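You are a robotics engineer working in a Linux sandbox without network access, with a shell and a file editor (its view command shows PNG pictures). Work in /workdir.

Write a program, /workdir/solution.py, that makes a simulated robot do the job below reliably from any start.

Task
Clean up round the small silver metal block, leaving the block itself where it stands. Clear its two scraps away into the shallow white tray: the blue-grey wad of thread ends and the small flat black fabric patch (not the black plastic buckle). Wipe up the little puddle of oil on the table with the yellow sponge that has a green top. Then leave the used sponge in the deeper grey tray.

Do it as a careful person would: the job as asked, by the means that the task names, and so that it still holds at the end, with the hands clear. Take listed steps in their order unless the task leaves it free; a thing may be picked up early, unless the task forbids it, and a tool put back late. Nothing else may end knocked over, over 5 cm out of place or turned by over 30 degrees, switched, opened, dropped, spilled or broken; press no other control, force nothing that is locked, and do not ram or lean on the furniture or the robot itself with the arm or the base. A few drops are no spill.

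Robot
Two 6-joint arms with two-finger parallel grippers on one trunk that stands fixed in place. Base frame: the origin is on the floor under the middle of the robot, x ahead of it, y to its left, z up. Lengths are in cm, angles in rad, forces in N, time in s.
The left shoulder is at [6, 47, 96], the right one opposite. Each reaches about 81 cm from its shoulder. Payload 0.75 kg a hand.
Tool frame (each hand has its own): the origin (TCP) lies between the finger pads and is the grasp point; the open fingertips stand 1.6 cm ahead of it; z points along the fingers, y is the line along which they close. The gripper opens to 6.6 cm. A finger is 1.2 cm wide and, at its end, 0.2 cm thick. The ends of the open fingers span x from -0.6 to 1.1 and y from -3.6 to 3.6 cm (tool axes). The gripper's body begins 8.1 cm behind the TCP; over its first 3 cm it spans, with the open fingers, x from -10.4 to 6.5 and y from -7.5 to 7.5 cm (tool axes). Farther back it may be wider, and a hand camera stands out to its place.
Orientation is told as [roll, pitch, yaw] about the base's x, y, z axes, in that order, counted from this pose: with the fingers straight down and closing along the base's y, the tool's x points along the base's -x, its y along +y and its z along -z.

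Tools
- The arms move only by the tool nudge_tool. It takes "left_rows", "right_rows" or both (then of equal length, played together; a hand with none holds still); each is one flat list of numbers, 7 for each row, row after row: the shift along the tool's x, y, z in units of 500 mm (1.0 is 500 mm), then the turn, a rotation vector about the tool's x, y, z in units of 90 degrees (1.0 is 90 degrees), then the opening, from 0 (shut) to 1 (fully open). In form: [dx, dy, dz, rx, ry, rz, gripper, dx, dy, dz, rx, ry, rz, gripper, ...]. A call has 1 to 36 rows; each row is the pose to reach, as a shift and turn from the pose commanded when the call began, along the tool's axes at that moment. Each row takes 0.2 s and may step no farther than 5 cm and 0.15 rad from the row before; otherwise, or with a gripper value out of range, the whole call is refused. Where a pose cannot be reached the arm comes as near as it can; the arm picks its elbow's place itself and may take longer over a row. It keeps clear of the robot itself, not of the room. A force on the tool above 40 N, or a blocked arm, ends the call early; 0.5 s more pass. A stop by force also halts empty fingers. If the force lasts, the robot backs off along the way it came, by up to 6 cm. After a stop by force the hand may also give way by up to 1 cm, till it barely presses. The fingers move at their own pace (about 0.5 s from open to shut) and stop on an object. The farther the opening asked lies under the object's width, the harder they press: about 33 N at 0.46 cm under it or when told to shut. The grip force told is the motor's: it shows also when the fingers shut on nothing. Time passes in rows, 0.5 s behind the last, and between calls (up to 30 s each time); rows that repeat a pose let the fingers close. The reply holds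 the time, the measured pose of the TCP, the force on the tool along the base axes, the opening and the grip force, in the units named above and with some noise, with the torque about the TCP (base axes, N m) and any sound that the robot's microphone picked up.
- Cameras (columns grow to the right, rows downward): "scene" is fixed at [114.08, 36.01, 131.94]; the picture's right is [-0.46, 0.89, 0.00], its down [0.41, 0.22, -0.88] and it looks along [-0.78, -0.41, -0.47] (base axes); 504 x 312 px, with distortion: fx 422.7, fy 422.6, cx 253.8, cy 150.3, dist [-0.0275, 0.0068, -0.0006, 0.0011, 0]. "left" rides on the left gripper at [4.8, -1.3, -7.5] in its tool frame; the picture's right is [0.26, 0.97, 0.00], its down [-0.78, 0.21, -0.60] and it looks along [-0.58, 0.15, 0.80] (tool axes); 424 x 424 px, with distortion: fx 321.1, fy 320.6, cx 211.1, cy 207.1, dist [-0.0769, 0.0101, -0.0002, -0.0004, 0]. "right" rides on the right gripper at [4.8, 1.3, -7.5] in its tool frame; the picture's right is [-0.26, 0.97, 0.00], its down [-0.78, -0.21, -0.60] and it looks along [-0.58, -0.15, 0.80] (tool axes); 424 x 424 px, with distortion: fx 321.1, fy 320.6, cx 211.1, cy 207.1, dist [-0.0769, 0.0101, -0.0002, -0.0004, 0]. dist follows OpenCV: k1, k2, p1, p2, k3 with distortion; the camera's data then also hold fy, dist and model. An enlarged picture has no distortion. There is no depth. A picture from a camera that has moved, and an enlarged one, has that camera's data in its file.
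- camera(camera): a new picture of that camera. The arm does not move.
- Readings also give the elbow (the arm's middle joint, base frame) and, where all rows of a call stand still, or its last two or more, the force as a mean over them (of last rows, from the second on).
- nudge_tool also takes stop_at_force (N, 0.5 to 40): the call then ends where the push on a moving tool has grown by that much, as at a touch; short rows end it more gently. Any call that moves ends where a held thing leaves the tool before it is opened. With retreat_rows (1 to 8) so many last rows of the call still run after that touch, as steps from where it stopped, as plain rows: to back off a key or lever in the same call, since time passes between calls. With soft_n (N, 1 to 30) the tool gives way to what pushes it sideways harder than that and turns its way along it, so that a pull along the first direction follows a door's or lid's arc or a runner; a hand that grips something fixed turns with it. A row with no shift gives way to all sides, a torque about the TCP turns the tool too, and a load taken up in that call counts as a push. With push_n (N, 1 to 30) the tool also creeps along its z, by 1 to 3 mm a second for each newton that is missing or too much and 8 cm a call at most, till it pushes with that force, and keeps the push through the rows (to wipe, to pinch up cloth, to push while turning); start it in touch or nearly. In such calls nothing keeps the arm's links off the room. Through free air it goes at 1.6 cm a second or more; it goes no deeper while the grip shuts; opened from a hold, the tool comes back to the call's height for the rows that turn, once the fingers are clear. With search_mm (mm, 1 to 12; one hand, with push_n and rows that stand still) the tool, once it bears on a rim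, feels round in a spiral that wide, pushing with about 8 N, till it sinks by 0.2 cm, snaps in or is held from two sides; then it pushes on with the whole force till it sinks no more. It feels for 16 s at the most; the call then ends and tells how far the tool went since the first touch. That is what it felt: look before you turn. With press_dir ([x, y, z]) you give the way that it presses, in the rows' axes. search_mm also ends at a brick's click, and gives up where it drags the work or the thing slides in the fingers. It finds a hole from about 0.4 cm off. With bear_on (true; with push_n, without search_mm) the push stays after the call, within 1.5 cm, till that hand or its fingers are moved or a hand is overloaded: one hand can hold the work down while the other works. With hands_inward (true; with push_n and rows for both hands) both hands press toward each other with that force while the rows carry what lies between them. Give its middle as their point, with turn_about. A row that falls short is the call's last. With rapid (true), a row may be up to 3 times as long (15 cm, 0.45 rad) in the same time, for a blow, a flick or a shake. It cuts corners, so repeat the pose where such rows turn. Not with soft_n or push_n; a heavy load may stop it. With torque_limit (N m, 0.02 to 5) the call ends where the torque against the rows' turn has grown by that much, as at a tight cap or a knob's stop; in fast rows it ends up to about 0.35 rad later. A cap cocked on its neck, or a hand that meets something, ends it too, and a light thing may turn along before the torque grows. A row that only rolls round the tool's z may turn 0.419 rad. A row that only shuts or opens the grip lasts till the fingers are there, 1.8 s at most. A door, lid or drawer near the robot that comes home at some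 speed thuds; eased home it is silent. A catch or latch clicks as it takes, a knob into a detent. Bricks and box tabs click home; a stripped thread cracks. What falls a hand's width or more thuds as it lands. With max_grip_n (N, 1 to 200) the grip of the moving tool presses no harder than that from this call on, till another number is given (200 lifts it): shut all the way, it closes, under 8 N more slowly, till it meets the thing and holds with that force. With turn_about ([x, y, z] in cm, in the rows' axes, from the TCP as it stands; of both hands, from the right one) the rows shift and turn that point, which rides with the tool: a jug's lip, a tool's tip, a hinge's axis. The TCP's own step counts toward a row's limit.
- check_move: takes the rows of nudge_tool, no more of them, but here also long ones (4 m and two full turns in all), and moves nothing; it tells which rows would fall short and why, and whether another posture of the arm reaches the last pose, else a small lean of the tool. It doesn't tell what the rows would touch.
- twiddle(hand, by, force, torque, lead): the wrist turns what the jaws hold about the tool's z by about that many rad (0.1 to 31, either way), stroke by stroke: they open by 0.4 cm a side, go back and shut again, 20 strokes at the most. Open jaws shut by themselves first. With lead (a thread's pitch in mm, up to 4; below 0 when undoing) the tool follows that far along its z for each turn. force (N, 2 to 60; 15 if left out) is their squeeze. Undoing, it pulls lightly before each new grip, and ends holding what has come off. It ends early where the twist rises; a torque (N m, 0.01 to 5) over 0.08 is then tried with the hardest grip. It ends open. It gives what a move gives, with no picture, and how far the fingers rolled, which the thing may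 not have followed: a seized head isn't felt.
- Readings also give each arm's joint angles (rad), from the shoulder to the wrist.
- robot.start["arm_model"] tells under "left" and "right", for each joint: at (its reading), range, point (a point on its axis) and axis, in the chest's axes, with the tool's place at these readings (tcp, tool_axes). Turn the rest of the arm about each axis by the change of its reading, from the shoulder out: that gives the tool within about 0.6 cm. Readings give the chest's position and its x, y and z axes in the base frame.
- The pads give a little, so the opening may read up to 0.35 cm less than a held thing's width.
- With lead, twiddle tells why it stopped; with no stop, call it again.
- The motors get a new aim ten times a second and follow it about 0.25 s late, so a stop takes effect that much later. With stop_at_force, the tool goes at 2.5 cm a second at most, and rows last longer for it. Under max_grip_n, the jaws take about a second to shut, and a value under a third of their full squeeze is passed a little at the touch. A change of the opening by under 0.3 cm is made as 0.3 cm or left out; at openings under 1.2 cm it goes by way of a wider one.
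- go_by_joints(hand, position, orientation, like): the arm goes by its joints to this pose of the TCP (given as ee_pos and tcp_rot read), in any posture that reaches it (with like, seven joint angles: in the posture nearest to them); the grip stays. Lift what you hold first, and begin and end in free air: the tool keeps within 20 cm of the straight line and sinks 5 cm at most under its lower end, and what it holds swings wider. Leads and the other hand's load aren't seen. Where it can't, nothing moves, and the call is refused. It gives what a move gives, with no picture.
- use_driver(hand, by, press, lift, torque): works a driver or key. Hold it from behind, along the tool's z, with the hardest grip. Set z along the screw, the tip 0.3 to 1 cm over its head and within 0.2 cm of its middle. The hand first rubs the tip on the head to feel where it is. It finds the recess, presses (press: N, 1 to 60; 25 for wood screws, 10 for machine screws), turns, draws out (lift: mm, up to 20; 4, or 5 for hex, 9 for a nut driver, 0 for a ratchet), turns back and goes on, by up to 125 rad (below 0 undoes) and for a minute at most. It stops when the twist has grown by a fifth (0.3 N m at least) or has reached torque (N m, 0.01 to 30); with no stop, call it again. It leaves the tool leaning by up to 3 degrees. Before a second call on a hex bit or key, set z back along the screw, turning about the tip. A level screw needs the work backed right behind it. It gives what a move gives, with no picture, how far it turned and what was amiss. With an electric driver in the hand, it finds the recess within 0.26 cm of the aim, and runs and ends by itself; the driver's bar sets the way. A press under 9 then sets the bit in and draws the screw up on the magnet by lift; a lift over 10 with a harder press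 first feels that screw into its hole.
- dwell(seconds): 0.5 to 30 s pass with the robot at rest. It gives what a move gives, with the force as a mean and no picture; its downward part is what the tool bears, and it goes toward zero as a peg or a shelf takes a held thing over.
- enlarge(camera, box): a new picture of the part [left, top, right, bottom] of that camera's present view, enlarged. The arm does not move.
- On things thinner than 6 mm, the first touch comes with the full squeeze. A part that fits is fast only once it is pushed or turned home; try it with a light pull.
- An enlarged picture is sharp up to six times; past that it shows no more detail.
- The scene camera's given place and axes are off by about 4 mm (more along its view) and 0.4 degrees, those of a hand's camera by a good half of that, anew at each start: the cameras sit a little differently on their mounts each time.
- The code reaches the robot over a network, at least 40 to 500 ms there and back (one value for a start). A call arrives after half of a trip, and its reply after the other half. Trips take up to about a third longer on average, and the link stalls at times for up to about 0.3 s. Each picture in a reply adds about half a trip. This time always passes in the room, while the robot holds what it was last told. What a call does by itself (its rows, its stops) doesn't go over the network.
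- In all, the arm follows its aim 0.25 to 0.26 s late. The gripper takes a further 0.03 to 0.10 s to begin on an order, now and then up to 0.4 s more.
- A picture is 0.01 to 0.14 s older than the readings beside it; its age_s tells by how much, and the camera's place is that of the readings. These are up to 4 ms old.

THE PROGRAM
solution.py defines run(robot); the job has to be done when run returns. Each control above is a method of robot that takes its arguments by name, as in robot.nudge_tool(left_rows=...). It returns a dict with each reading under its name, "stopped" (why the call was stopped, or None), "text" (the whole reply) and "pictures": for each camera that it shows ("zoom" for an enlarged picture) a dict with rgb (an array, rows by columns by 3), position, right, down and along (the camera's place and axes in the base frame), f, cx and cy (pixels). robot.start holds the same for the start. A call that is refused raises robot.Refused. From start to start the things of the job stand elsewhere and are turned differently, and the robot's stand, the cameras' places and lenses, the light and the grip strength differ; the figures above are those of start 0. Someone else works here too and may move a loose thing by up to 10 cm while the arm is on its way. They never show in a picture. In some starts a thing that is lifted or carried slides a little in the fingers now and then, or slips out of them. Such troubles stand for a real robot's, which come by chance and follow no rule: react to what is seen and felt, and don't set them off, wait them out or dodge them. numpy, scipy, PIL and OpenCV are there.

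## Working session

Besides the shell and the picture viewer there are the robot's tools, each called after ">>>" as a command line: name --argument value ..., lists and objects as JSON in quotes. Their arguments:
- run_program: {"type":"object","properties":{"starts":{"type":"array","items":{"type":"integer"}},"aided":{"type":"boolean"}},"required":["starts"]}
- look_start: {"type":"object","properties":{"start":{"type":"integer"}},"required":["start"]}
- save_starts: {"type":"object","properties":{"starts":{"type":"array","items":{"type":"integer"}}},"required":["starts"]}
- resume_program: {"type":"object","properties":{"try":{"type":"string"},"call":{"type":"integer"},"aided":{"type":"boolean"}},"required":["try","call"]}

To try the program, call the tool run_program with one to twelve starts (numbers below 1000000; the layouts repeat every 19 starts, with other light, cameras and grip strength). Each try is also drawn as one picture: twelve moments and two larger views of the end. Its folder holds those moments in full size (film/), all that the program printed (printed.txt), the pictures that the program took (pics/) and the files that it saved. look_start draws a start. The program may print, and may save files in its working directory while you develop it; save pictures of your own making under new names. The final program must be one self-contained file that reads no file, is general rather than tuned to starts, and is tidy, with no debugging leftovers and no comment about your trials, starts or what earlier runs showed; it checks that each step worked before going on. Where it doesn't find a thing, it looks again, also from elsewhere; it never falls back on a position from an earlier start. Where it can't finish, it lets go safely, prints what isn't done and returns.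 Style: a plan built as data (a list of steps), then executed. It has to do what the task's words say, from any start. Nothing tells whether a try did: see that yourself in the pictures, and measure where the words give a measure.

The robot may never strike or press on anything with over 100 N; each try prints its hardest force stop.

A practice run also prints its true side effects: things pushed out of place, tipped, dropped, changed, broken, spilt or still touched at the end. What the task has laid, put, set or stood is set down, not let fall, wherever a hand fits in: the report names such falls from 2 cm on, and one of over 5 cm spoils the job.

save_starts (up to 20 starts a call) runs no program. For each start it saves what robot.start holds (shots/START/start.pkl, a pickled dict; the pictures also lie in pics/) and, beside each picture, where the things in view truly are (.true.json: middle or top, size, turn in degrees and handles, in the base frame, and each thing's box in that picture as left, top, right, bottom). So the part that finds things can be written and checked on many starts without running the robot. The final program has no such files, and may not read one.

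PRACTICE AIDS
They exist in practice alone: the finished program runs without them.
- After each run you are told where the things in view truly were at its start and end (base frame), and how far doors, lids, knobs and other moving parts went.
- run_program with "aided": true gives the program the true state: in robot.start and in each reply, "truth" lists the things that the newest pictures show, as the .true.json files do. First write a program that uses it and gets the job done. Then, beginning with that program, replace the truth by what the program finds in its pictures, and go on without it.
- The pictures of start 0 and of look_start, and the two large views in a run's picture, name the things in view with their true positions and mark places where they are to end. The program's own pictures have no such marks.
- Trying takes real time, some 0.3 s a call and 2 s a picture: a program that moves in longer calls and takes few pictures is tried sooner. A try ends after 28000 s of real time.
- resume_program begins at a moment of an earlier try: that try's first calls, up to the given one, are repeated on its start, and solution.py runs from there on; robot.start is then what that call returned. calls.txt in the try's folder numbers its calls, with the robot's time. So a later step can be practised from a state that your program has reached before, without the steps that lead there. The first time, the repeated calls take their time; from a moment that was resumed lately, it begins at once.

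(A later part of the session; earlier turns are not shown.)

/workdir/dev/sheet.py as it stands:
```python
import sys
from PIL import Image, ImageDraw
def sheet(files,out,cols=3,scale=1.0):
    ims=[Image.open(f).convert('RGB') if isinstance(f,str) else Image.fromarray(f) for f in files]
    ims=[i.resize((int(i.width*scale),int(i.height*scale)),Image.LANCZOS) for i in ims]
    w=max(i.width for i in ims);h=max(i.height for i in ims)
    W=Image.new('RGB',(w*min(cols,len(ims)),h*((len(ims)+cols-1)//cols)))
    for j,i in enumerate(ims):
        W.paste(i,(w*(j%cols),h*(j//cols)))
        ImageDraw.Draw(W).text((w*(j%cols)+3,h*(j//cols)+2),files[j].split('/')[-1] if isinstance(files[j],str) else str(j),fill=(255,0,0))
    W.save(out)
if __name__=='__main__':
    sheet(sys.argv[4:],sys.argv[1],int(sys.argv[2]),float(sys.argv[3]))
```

View /workdir/runs/010_start0/film.png

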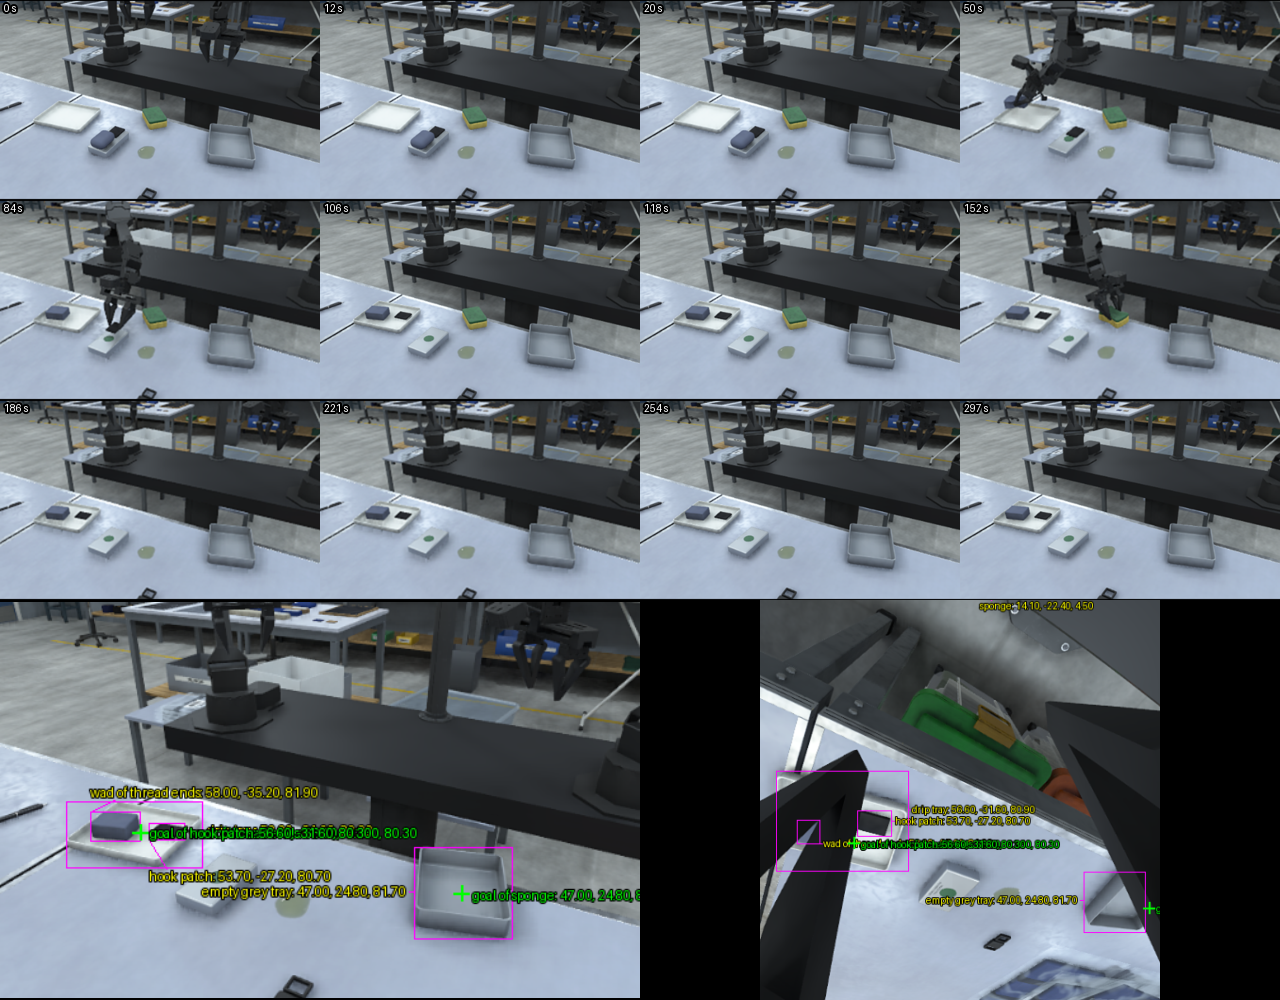

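```bash
cd /workdir && cut -c1-190 runs/010_start11/dbg.txt | sed -n '/pick patch/,$p' | head -175
```

```text
## pick patch cost 1.17 right turn 0 tilt 40
38 t67 r 17 [46.84 -9.17 93.08]   F18 w 5.4 0.0 st 0.00 T[58.5, -9.0, 82.5]y0.0t0 
39 look r patch True block 0.26/0.59/1.0 | patch 0.82/1.00/1.0 x1 rel [ 0.33  0.16 -0.15] [58.83 -8.85 82.21  0.  ] T[58.5, -9.0, 82.5]y0.0t0
40 t69 r 5 [52.63 -8.89 88.4 ] err [-0.04 -0.02  0.25] F19 w 5.4 0.1 st 0.00 T[58.5, -9.0, 82.5]y0.0t0 
41 look r patch True block 0.27/0.62/0.9 | patch 0.89/0.78/1.0 x15 rel [-0.19 -0.01  0.06] [58.68 -8.85 82.21  0.  ] T[58.5, -9.0, 82.5]y0.0t0
42 t71 r 7 [58.01 -8.62 85.74] err [-0.02  0.23  0.1 ] F23 w 5.4 0.1 st 0.00 T[58.5, -9.0, 82.5]y0.0t0 
43 look r patch True block 0.26/0.26/0.5 | patch 0.90/1.00/1.0 x0 rel [-0.   -0.03 -0.02] [58.68 -8.86 82.21  0.  ] T[58.5, -9.0, 82.5]y0.0t0
44 t72 r 2 [57.86 -8.96 85.41] err [-0.15 -0.1  -0.35] F28 w 5.4 0.1 st 0.00 T[58.5, -9.0, 82.5]y0.0t0 
45 t74 r 4 [58.02 -9.15 84.17] err [ 0.   -0.29 -0.03] F18 w 5.4 0.0 st 0.00 T[58.5, -9.0, 82.5]y0.0t0 
46 t76 r 3 [58.16 -8.97 84.21]   F7 w 3.65 6.6 st 0.00 T[58.6, -9.1, 82.5]y0.0t0 
47 again white tray False [ 46.28 -24.98  80.01   1.69] T[46.3, -25.0, 80.9]y-83.0t0
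49 adopt white tray True white 0.47/1.00/0.3 x0 [ 46.23 -24.63  80.     1.69] T[46.3, -25.0, 80.9]y-83.0t0
## carry [ 44.85 -29.83  80.3    6.05]
50 t81 r 5 [58.1  -9.17 87.02] err [-0.06 -0.2  -0.28] F14 w 3.62 6.4 st 0.00 T[58.6, -9.3, 85.3]y-1.0t1 
51 t84 r 14 [ 44.49 -29.61  87.27] err [ 0.15  0.1  -0.02] F15 w 3.62 5.9 st 0.14 T[44.9, -29.8, 85.6]y-13.0t0 
52 again white tray False white 0.56/0.88/0.7 [ 46.23 -24.63  80.     1.69] T[46.3, -25.0, 80.9]y-83.0t0
55 adopt white tray True white 0.41/0.78/0.7 0.41/0.77/0.7 x11 [ 46.58 -27.6   79.99   1.69] T[46.3, -25.0, 80.9]y-83.0t0
## carry [ 46.05 -31.69  80.29   5.88]
56 t90 r 4 [ 45.51 -31.53  85.68] err [-0.07 -0.05 -0.2 ] F12 w 3.62 6.6 st 0.00 T[45.9, -31.8, 84.0]y-24.0t1 
57 again white tray False white 0.38/0.73/0.6 [ 46.58 -27.6   79.99   1.69] T[46.3, -25.0, 80.9]y-83.0t0
59 adopt white tray True white 0.41/0.73/0.7 x4 [ 46.58 -27.8   80.     1.69] T[46.3, -25.0, 80.9]y-83.0t0
## put [ 46.05 -31.69  80.29   5.88]
60 t93 r 3 [ 45.63 -31.59  84.28] err [ 0.05 -0.1   0.15] F7 w 3.62 6.7 st 0.00 T[46.0, -31.9, 82.6]y-24.0t0 
61 t94 r 4 [ 45.73 -31.53  83.31] err [ 0.14 -0.04  0.23] F8 w 3.62 5.9 st 0.00 T[46.1, -31.9, 81.8]y-24.0t11 
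62 t95 r 2 [ 45.71 -31.48  83.14] err [0.12 0.01 0.21] F9 w 3.62 6.3 st 0.00 T[46.1, -31.8, 81.6]y-23.0t15 
63 t96 r 2 [ 45.61 -31.53  82.75] err [ 0.03 -0.04 -0.17] F6 w 3.65 7.0 st 0.00 T[46.0, -31.9, 81.5]y-23.0t18 
## let_go
64 t97 r 3 [ 45.44 -31.61  82.44]   F4 w 5.42 0.1 st 0.00 T[45.9, -32.3, 81.4]y-26.0t21 
65 t99 r 4 [ 45.71 -31.45  84.58] err [0.27 0.16 0.54] F9 w 5.42 0.1 st 0.00 T[45.9, -32.3, 81.4]y-26.0t21 
66 look r patch False patch 0.39/0.90/1.0 x175 x175 rel [0. 0. 0.] [ 46.08 -31.74  80.3   -0.4 ] T[45.9, -32.3, 81.4]y-26.0t21
67 t102 r 12 [ 35.62 -27.23  91.78]   F14 w 5.42 0.0 st 0.00 T[45.9, -32.3, 81.4]y-26.0t21 
68 again patch False patch 0.49/0.55/1.0 [ 46.08 -31.74  80.3   -0.4 ] T[45.9, -32.3, 81.4]y-26.0t21
71 adopt patch False patch 0.41/0.55/1.0 0.41/0.55/1.0 [array([ 46.02, -34.54,  80.3 ,   2.88]), array([ 46.02, -34.54,  80.3 ,   2.88])] T[45.9, -32.3, 81.4]y-26.0t21
## locate patch [ 46.05 -31.69  80.29   5.88] 14.0
72 t108 r 25 [ 24.06 -28.87 107.88]   F8 w 5.42 0.0 st 0.00 T[45.9, -32.3, 81.4]y-26.0t21 
76 adopt patch False patch 0.40/0.55/1.0 0.40/0.55/1.0 0.15/0.33/1.0 [array([ 46.  , -34.49,  80.3 ,   2.88]), array([ 46.  , -34.49,  80.3 ,   2.88]), array([ 38.35, -40.79,  80.  ,   1.57]
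77 t114 l 21 [30.79 -2.37 99.78]   F24 w 6.6 0.0 st 0.00 T[45.9, -32.3, 81.4]y-26.0t21 
78 look l None False spong 0.57/1.00/0.4 x1 | white 0.50/0.85/0.9 x11 | wad 0.90/1.00/1.0 x31 x2 | patch 0.56/0.73/1.0 x174 x171
79 adopt patch False patch 0.55/0.88/1.0 0.55/0.88/1.0 x120 [array([ 46.51, -33.34,  80.3 ,   1.31]), array([ 46.51, -34.72,  80.3 ,   2.88])] T[45.9, -32.3, 81.4]y-26.0t21
80 t120 l 22 [ 23.84  28.72 107.69]   F15 w 6.6 0.1 st 0.00 T[45.9, -32.3, 81.4]y-26.0t21 
81 t124 r 13 [ 31.94 -37.03  99.28]   F6 w 5.42 0.0 st 0.00 T[45.9, -32.3, 81.4]y-26.0t21 
82 look r None False white 0.56/1.00/0.4 x1 | patch 0.60/0.48/1.0
83 adopt patch False patch 0.57/0.59/1.0 [array([ 46.53, -32.45,  80.3 ,   2.88])] T[45.9, -32.3, 81.4]y-26.0t21
!! locate the patch was not found
!! put the patch was not found
## free_hands
84 t128 r 13 [ 23.9  -28.94 108.27]   F9 w 5.42 0.1 st 0.00 T[45.9, -32.3, 81.4]y-26.0t21 
## look_round
85 again sponge True spong 0.94/1.00/1.0 x3 [46.33  2.5  80.01  1.82] T[46.3, 2.5, 81.6]y-76.0t0
86 again block True block 0.46/0.92/1.0 x2 [62.04 -9.17 79.95  0.02] 
87 again white tray True white 0.47/0.98/0.7 x3 [ 46.16 -25.81  80.     1.68] T[46.2, -25.9, 80.9]y-83.0t0
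88 again grey tray True grey  0.71/1.00/0.9 x1 [54.87 19.54 80.01  0.79] T[54.8, 19.7, 81.7]y136.0t0
89 again wad False wad 0.63/0.82/1.0 [ 44.77 -23.12  80.29  -0.23] T[44.7, -22.9, 81.9]yt
92 adopt wad True wad 0.66/0.82/1.0 0.28/0.53/1.0 x1 [ 44.66 -22.57  80.3    2.94] T[44.7, -22.9, 81.9]yt
93 again patch False patch 0.52/0.39/0.9 [ 46.51 -33.72  80.3    1.19] T[45.9, -32.3, 81.4]y-26.0t21
97 adopt patch True patch 0.43/0.61/0.8 0.33/0.83/0.4 0.41/0.61/0.8 x0 [ 45.59 -21.23  80.3    0.12] T[45.9, -32.3, 81.4]y-26.0t21
98 OIL 20.2 [60.32  2.99 80.  ]
99 OIL 22.9 [60.2   3.17 80.  ]
100 OIL 22.8 [60.2   3.18 80.  ]
## pick sponge cost 4.00 left turn 180 tilt 35
101 t138 l 18 [43.64 13.12 92.28]   F16 w 6.6 0.1 st 0.00 T[46.3, 2.5, 81.6]y-76.0t0 
102 look l sponge True block 0.45/0.96/0.6 x3 | white 0.32/0.85/0.5 x11 | wad 0.40/0.89/0.7 x22 | patch 0.16/0.88/0.3 | spong 0.80/1.00/1.0 x8 rel [ 0.14 -0.25  0.3 ] [46.45  2.45 80.    1.8
103 t140 l 5 [45.3   8.03 87.25] err [0.21 0.14 0.31] F17 w 6.6 0.1 st 0.08 T[46.3, 2.5, 81.6]y-76.0t0 
104 look l sponge True block 0.46/0.99/0.5 x3 | white 0.29/0.80/0.4 x7 | wad 0.55/1.00/0.6 x4 | patch 0.17/1.00/0.2 | spong 0.90/1.00/1.0 x5 rel [-0.06 -0.05  0.05] [46.45  2.46 79.99  1.81]
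105 t142 l 7 [46.4   2.45 86.16] err [-0.02 -0.12  0.13] F21 w 6.6 0.1 st 0.01 T[46.3, 2.5, 81.6]y-76.0t0 
106 look l sponge True block 0.34/0.98/0.3 | white 0.27/0.80/0.4 x6 | wad 0.59/1.00/0.5 x1 | patch 0.16/1.00/0.4 | spong 0.58/1.00/0.3 x2 rel [0.03 0.02 0.03] [46.45  2.47 79.99  1.81] T[46.
## straddle
107 t144 l 4 [47.32  2.68 86.83] err [ 0.05 -0.1   0.06] F24 w 6.6 0.0 st 0.00 T[46.3, 2.5, 81.6]y-76.0t0 
108 t146 l 4 [47.28  2.78 85.64] err [ 0.01 -0.    0.  ] F7 w 6.6 0.0 st 0.00 T[46.3, 2.5, 81.6]y-76.0t0 
109 t147 l 2 [47.26  2.82 85.04] err [-0.01  0.04 -0.23] F7 w 6.6 0.0 st 0.00 T[46.3, 2.5, 81.6]y-76.0t0 
110 t148 l 4 [46.75  2.79 84.89] err [ 0.06  0.15 -0.39] F25 w 6.6 0.0 st 0.00 T[46.3, 2.5, 81.6]y-76.0t0 
111 t150 l 8 [45.72  2.37 84.21] err [-0.03 -0.04 -0.02] F23 w 6.6 0.0 st 0.14 T[45.8, 2.4, 81.6]y-78.0t0 
112 t152 l 4 [45.67  2.28 83.46] err [-0.07 -0.12  0.45] F7 w 6.6 0.0 st 0.15 T[45.7, 2.3, 81.6]y-79.0t1 
113 t153 l 3 [45.55  2.36 82.76] err [-0.19 -0.04 -0.17] F7 w 6.6 0.0 st 0.17 T[45.6, 2.3, 81.6]y-79.0t0 
114 t156 l 3 [45.68  2.33 82.75]   F6 w 4.65 5.8 st 0.19 T[45.6, 2.3, 81.6]y-78.0t0 
## carry [60.01  3.19 79.5   2.27]
115 t158 l 7 [45.62  2.36 88.3 ] err [-0.06  0.03  0.04] F14 w 3.9 7.0 st 0.00 T[45.5, 2.3, 86.8]y-77.0t1 
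116 t160 l 9 [60.02  3.08 88.78] err [ 0.04 -0.15  0.52] F35 w 3.83 6.8 st 0.76 T[60.1, 2.8, 87.2]y-51.0t2 
117 t162 l 4 [59.97  3.25 87.57] err [-0.01  0.02 -0.01] F9 w 3.83 7.1 st 0.70 T[60.0, 3.0, 86.0]y-51.0t1 
118 t163 l 4 [59.99  3.32 86.18] err [ 0.01  0.09 -0.19] F7 w 3.83 7.3 st 0.65 T[60.0, 3.1, 84.6]y-51.0t1 
119 t164 l 4 [59.87  3.42 84.21] err [-0.11  0.19 -0.78] F13 w 3.83 7.1 st 0.63 T[59.9, 3.2, 82.6]y-51.0t1 
120 t166 l 4 [60.08  3.22 82.97] err [ 0.09 -0.01 -0.03] F10 w 3.85 8.1 st 0.61 T[60.0, 3.0, 81.6]y-51.0t1 
121 t167 l 3 [60.06  3.28 82.64] err [0.08 0.05 0.38] F15 w 3.88 8.4 st 0.57 T[60.0, 3.1, 81.6]y-51.0t1 
122 t168 l 2 [60.17  3.18 82.69] err [ 0.19 -0.05  0.43] F32 w 3.88 7.9 st 0.63 T[60.1, 3.0, 81.6]y-51.0t0 
123 t169 l 2 [60.15  3.2  82.77] err [ 0.17 -0.03  0.51] F31 w 3.85 7.7 st 0.60 T[60.1, 3.0, 81.6]y-51.0t0 
124 t170 l 3 [59.99  3.17 82.59] err [ 0.01 -0.06  0.33] F9 w 3.88 8.6 st 0.59 T[60.0, 3.0, 81.6]y-51.0t1 
125 t178 l 36 [59.81  2.94 82.87] err [-0.18 -0.29  0.61] F33 w 3.85 7.8 st 0.57 T[59.7, 2.7, 81.6]y-51.0t1 
126 t179 l 1 [59.84  2.96 82.87]   F33 w 3.85 7.6 st 0.58 T[59.7, 2.7, 81.6]y-51.0t1 
## carry [52.94 11.62 79.5   2.27]
127 t181 l 7 [59.89  3.07 87.79] err [ 0.04  0.14 -0.47] F9 w 3.83 6.7 st 0.78 T[59.9, 2.8, 86.2]y-51.0t1 
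128 t182 l 2 [59.95  3.04 88.3 ] err [0.1  0.11 0.03] F20 w 3.83 7.1 st 0.75 T[60.0, 2.8, 86.7]y-51.0t2 stopped in row 2 (left hand): the force on the tool passed its limit at 40 N (the read
!! carry the left arm was stopped: stopped in row 2 (left hand): the force on the tool passed its limit at 40 N (the readings are from after the stop); the commanded pose is now the measured
## free_hands
## carry [46.45  2.47 79.99  1.81]
129 t184 l 8 [46.48  2.65 87.35] err [ 0.05  0.13 -0.91] F26 w 3.83 7.3 st 0.00 T[46.4, 2.5, 85.8]y-77.0t1 
## put [46.45  2.47 79.99  1.81]
130 t186 l 5 [46.31  2.46 84.63] err [-0.13 -0.06  0.69] F7 w 3.83 7.3 st 0.11 T[46.2, 2.3, 83.1]y-77.0t2 
131 t187 l 4 [46.32  2.34 83.47] err [-0.12 -0.18  0.03] F16 w 3.83 7.3 st 0.11 T[46.2, 2.2, 81.9]y-78.0t1 
132 t188 l 3 [46.44  2.29 83.06] err [ 0.01 -0.23  0.31] F8 w 3.85 7.6 st 0.15 T[46.4, 2.2, 81.7]y-77.0t1 
133 t189 l 2 [46.42  2.42 82.82] err [-0.02 -0.09  0.07] F6 w 3.85 8.1 st 0.17 T[46.3, 2.3, 81.6]y-77.0t1 
## let_go
134 t190 l 3 [46.32  2.59 82.43]   F5 w 6.55 0.0 st 0.16 T[46.3, 2.3, 81.6]y-77.0t0 
135 t192 l 6 [46.65  0.82 83.66]   F10 w 6.55 0.0 st 0.28 T[46.3, 1.9, 81.6]y-78.0t0 
136 t194 l 6 [46.75  0.71 86.77] err [ 0.1 -0.1 -0.1] F10 w 6.55 0.1 st 0.16 T[46.3, 1.9, 81.6]y-78.0t0 
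137 look l sponge True block 0.31/0.99/0.4 x1 | white 0.27/0.79/0.4 x5 | wad 0.53/1.00/0.5 x1 | patch 0.16/1.00/0.4 | spong 0.40/1.00/0.2 x1 rel [ 0.07 -0.31  0.08] [46.5   2.11 79.99 -4.51]
138 t197 l 11 [43.68 12.94 91.89]   F19 w 6.55 0.1 st 0.00 T[46.3, 1.9, 81.6]y-78.0t0 
139 again sponge False spong 0.18/1.00/0.6 [46.5   2.11 79.99 -4.51] T[46.3, 1.9, 81.6]y-78.0t0
140 adopt sponge False [] T[46.3, 1.9, 81.6]y-78.0t0
## locate sponge [46.45  2.47 79.99  1.81] 14.0
141 t202 l 18 [ 24.1   28.98 107.84]   F14 w 6.55 0.1 st 0.00 T[46.3, 1.9, 81.6]y-78.0t0 
143 adopt sponge True spong 0.91/1.00/1.0 x2 [46.49  1.84 79.99  1.77] T[46.3, 1.9, 81.6]y-78.0t0
## look_round
144 again sponge True spong 0.95/1.00/1.0 x1 [46.48  1.83 79.99  1.77] T[46.3, 1.9, 81.6]y-78.0t0
145 again block True block 0.55/0.94/1.0 x1 [62.17 -9.23 79.96  0.01] 
146 again white tray True white 0.34/0.92/0.8 x3 [ 46.24 -26.01  80.     1.68] T[46.2, -25.9, 80.9]y-83.0t0
147 again grey tray True grey  0.75/1.00/0.9 x0 [55.01 19.53 80.01  0.79] T[54.8, 19.7, 81.7]y136.0t0
148 again wad False wad 0.57/0.82/1.0 [ 44.75 -22.85  80.34   2.96] T[44.7, -22.9, 81.9]yt
151 adopt wad True wad 0.68/0.82/1.0 0.30/0.53/1.0 x1 [ 44.76 -22.71  80.3    2.93] T[44.7, -22.9, 81.9]yt
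152 again patch False patch 0.29/0.84/0.5 [ 45.68 -21.35  80.3    0.12] T[45.9, -32.3, 81.4]y-26.0t21
156 adopt patch True patch 0.43/0.65/0.8 0.38/0.87/0.4 0.15/0.19/1.0 x0 [ 46.01 -21.3   80.3    0.12] T[45.9, -32.3, 81.4]y-26.0t21
157 OIL 0.0 
## pick sponge cost 0.90 left turn 180 tilt 35
158 t212 l 19 [43.88 12.6  92.06]   F17 w 6.55 0.1 st 0.00 T[46.3, 1.9, 81.6]y-78.0t0 
159 look l sponge True block 0.46/0.99/0.5 x3 | white 0.31/0.82/0.6 x7 | wad 0.54/0.81/1.0 x2 | patch 0.16/0.97/0.5 | spong 0.86/1.00/1.0 x4 rel [ 0.05  0.01 -0.01] [46.47  1.86 79.98  1.77]
160 t214 l 5 [45.72  7.32 87.25] err [ 0.35 -0.03  0.33] F18 w 6.55 0.1 st 0.00 T[46.3, 1.9, 81.6]y-78.0t0 
161 look l sponge True block 0.42/0.96/0.4 x1 | white 0.32/0.82/0.5 x5 | wad 0.49/1.00/0.7 x7 | patch 0.16/1.00/0.1 | spong 0.77/1.00/1.0 x5 rel [0.01 0.02 0.06] [46.48  1.88 79.97  1.77] T[
162 t216 l 7 [46.51  1.91 86.18] err [ 0.05 -0.07  0.16] F22 w 6.55 0.1 st 0.00 T[46.3, 1.9, 81.6]y-78.0t0 
163 look l sponge True white 0.25/0.80/0.4 | wad 0.56/1.00/0.6 x2 | patch 0.16/1.00/0.3 | spong 0.59/1.00/0.3 x1 rel [ 0.01  0.05 -0.  ] [46.48  1.89 79.97  1.77] T[46.3, 1.9, 81.6]y-78.0t0
## straddle
164 t218 l 4 [47.18  2.13 86.92] err [-0.14 -0.03  0.16] F24 w 6.55 0.1 st 0.00 T[46.3, 1.9, 81.6]y-78.0t0 
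165 t219 l 4 [47.32  2.18 85.68] err [ 0.01  0.02 -0.04] F5 w 6.55 0.0 st 0.00 T[46.3, 1.9, 81.6]y-78.0t0 
166 t220 l 2 [47.43  2.15 85.27] err [ 0.11 -0.01  0.01] F8 w 6.55 0.0 st 0.00 T[46.3, 1.9, 81.6]y-78.0t0 
167 t221 l 4 [46.82  2.27 84.61] err [ 0.1   0.23 -0.64] F27 w 6.55 0.1 st 0.00 T[46.3, 1.9, 81.6]y-78.0t0 
168 t224 l 8 [45.75  1.72 84.27] err [-0.02 -0.13  0.06] F24 w 6.55 0.1 st 0.04 T[45.8, 1.7, 81.7]y-81.0t1 
169 t225 l 4 [45.75  1.76 83.6 ] err [-0.03 -0.09  0.53] F7 w 6.55 0.0 st 0.08 T[45.7, 1.7, 81.6]y-81.0t0 
170 t226 l 3 [45.72  1.82 82.9 ] err [-0.05 -0.03 -0.01] F16 w 6.55 0.0 st 0.09 T[45.7, 1.7, 81.6]y-81.0t0 
171 t229 l 3 [45.81  1.81 82.92]   F11 w 4.55 6.0 st 0.10 T[45.8, 1.7, 81.6]y-80.0t0 
172 again grey tray True grey  0.73/1.00/0.9 x1 [54.97 19.58 80.    0.79] T[54.8, 19.7, 81.7]y136.0t0
## carry [54.97 19.58 80.3   3.93]
173 t232 l 7 [45.7   1.96 88.16] err [-0.11  0.17 -0.3 ] F9 w 3.7 6.9 st 0.00 T[45.6, 1.9, 86.5]y-80.0t0 
174 t232 l 2 [45.83  1.84 88.61] err [0.02 0.04 0.15] F9 w 3.58 6.8 st 0.00 T[45.8, 1.7, 86.9]y-80.0t1 
175 t238 l 24 [54.9  19.37 89.04] err [-0.05 -0.18  0.59] F26 w 3.55 6.9 st 0.00 T[55.0, 19.3, 87.2]y45.0t1 
176 again grey tray True grey  0.63/1.00/0.6 x0 [54.96 19.61 80.    0.79] T[54.8, 19.7, 81.7]y136.0t0
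## put [54.97 19.58 80.3   3.93]
177 t240 l 6 [55.01 19.48 84.57] err [ 0.07 -0.07  0.12] F7 w 3.55 7.3 st 0.00 T[55.1, 19.5, 82.8]y45.0t1 
178 t241 l 4 [55.07 19.65 83.64] err [0.13 0.1  0.26] F7 w 3.58 7.9 st 0.00 T[55.1, 19.6, 82.1]y45.0t1 
179 t242 l 2 [55.09 19.63 83.49] err [0.14 0.08 0.23] F10 w 3.58 7.6 st 0.00 T[55.1, 19.6, 82.0]y45.0t1 
180 t243 l 2 [55.11 19.62 83.42] err [0.17 0.07 0.16] F24 w 3.6 8.1 st 0.00 T[55.2, 19.6, 82.0]y45.0t1 
## let_go
181 t244 l 3 [55.07 19.54 83.21]   F4 w 6.6 0.0 st 0.00 T[55.2, 19.6, 82.0]y45.0t0 
182 t246 l 6 [56.56 20.96 84.71]   F5 w 6.6 0.1 st 0.00 T[55.3, 19.7, 82.0]y42.0t0 
183 t248 l 6 [56.4  21.06 87.49] err [-0.16  0.1  -0.42] F9 w 6.6 0.1 st 0.00 T[55.7, 19.7, 83.2]y44.0t19 
184 look l sponge True spong 0.31/0.64/0.5 x14 rel [1.45 1.2  0.68] [56.29 20.52 80.31 -2.36] T[55.7, 19.7, 83.2]y43.0t20
185 t250 l 8 [47.21 11.56 92.44]   F9 w 6.6 0.0 st 0.17 T[55.3, 16.8, 83.4]y30.0t34 
186 again sponge False spong 0.09 [56.29 20.52 80.31 -2.36] T[55.3, 16.8, 83.4]y30.0t34
188 adopt sponge True spong 0.43/0.63/1.0 x28 [56.32 13.57 80.32  0.45] T[55.3, 16.8, 83.4]y30.0t34
## free_hands
189 t258 l 28 [ 24.16  29.19 107.89]   F15 w 6.6 0.0 st 0.00 T[55.3, 16.8, 83.4]y30.0t34 
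## look_round
190 again sponge False spong 0.49/0.64/1.0 [56.32 13.57 80.32  0.45] T[55.3, 16.8, 83.4]y30.0t34
192 adopt sponge True spong 0.45/0.62/1.0 x23 [56.32 13.56 80.32  0.45] T[55.3, 16.8, 83.4]y30.0t34
193 again block True block 0.55/0.96/1.0 x0 [62.04 -9.28 79.96  0.  ] 
194 again white tray True white 0.34/0.91/0.8 x4 [ 46.16 -26.1   79.99   1.68] T[46.2, -25.9, 80.9]y-83.0t0
195 again grey tray True grey  0.68/1.00/0.6 x0 [54.87 19.5  80.    0.79] T[54.8, 19.7, 81.7]y136.0t0
196 again wad False wad 0.57/0.82/1.0 [ 44.65 -22.93  80.31   2.94] T[44.7, -22.9, 81.9]yt
199 adopt wad True wad 0.68/0.82/1.0 0.31/0.55/1.0 x1 [ 44.67 -22.77  80.3    2.93] T[44.7, -22.9, 81.9]yt
200 again patch False patch 0.31/0.83/0.5 [ 45.91 -21.37  80.3    0.12] T[45.9, -32.3, 81.4]y-26.0t21
204 adopt patch True patch 0.42/0.54/1.0 0.26/0.73/0.5 0.14/0.29/1.0 x2 [ 42.71 -22.24  80.3    1.69] T[45.9, -32.3, 81.4]y-26.0t21
## pick sponge cost 0.22 left turn 0 tilt 40
205 t268 l 26 [46.39  8.76 92.96]   F22 w 6.6 0.2 st 0.00 T[55.3, 16.8, 83.4]y30.0t34 
206 look l sponge False grey  0.49/0.92/0.6 x1 | spong 0.07 rel [-0.21  0.03 -0.25] [56.28 13.58 80.32  0.45] T[55.3, 16.8, 83.4]y30.0t34
!! pick the sponge is not where it was
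## free_hands
207 t274 l 26 [ 24.05  28.99 107.51]   F13 w 6.6 0.0 st 0.00 T[55.3, 16.8, 83.4]y30.0t34 
## look_round
```

View /workdir/runs/010_start11/film.png

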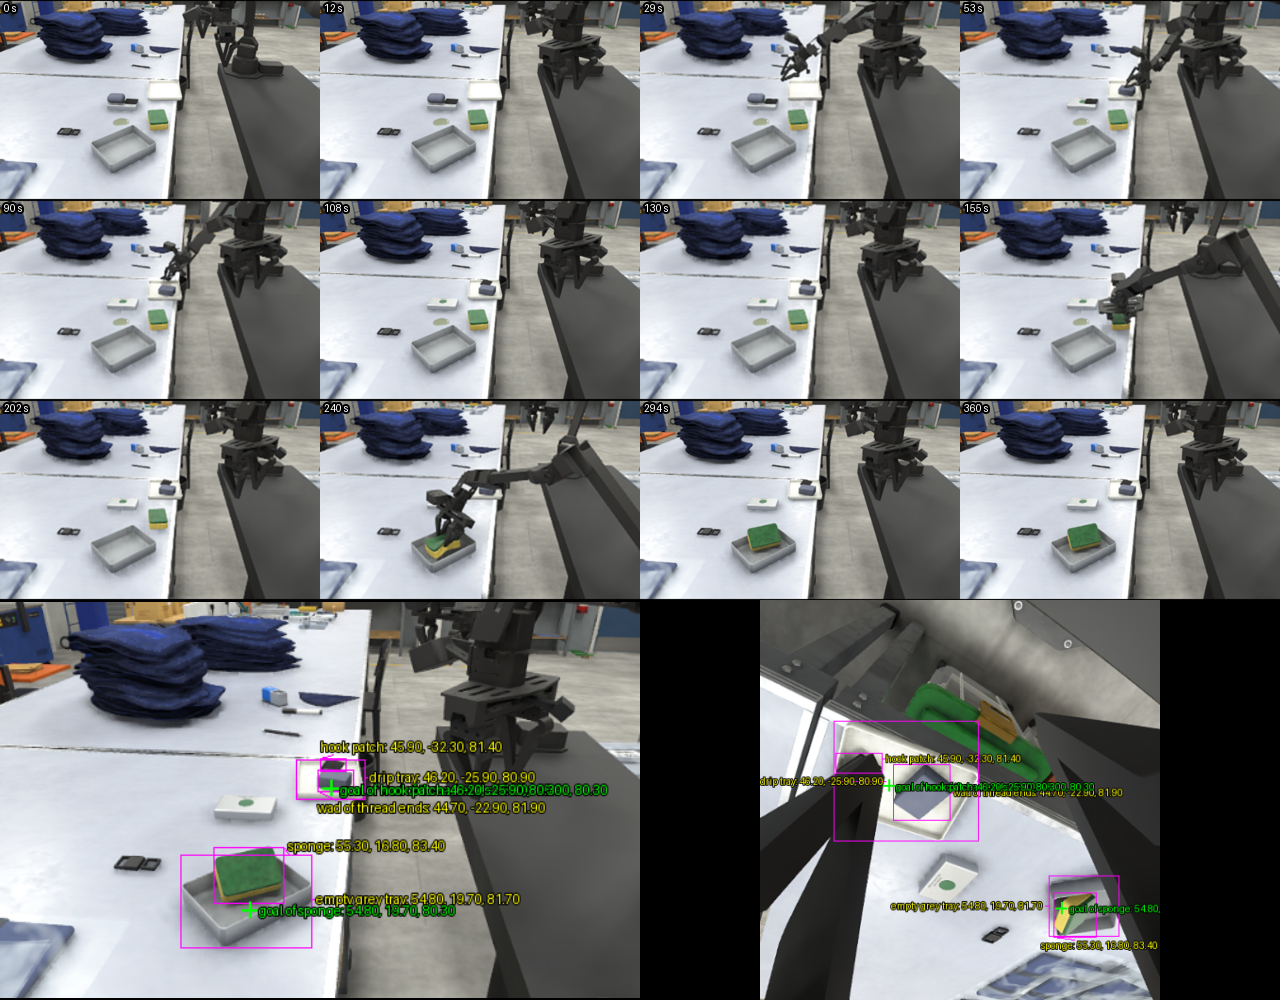

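```bash
cd /workdir/runs/010_start11 && python3 ../../dev/sheet.py /tmp/s.png 3 1.0 d047.jpg d052.jpg d055.jpg d057.jpg d066.jpg d068.jpg d087.jpg d097.jpg d184.jpg d137.jpg d139.jpg d190.jpg
```

```text
(no output)
```

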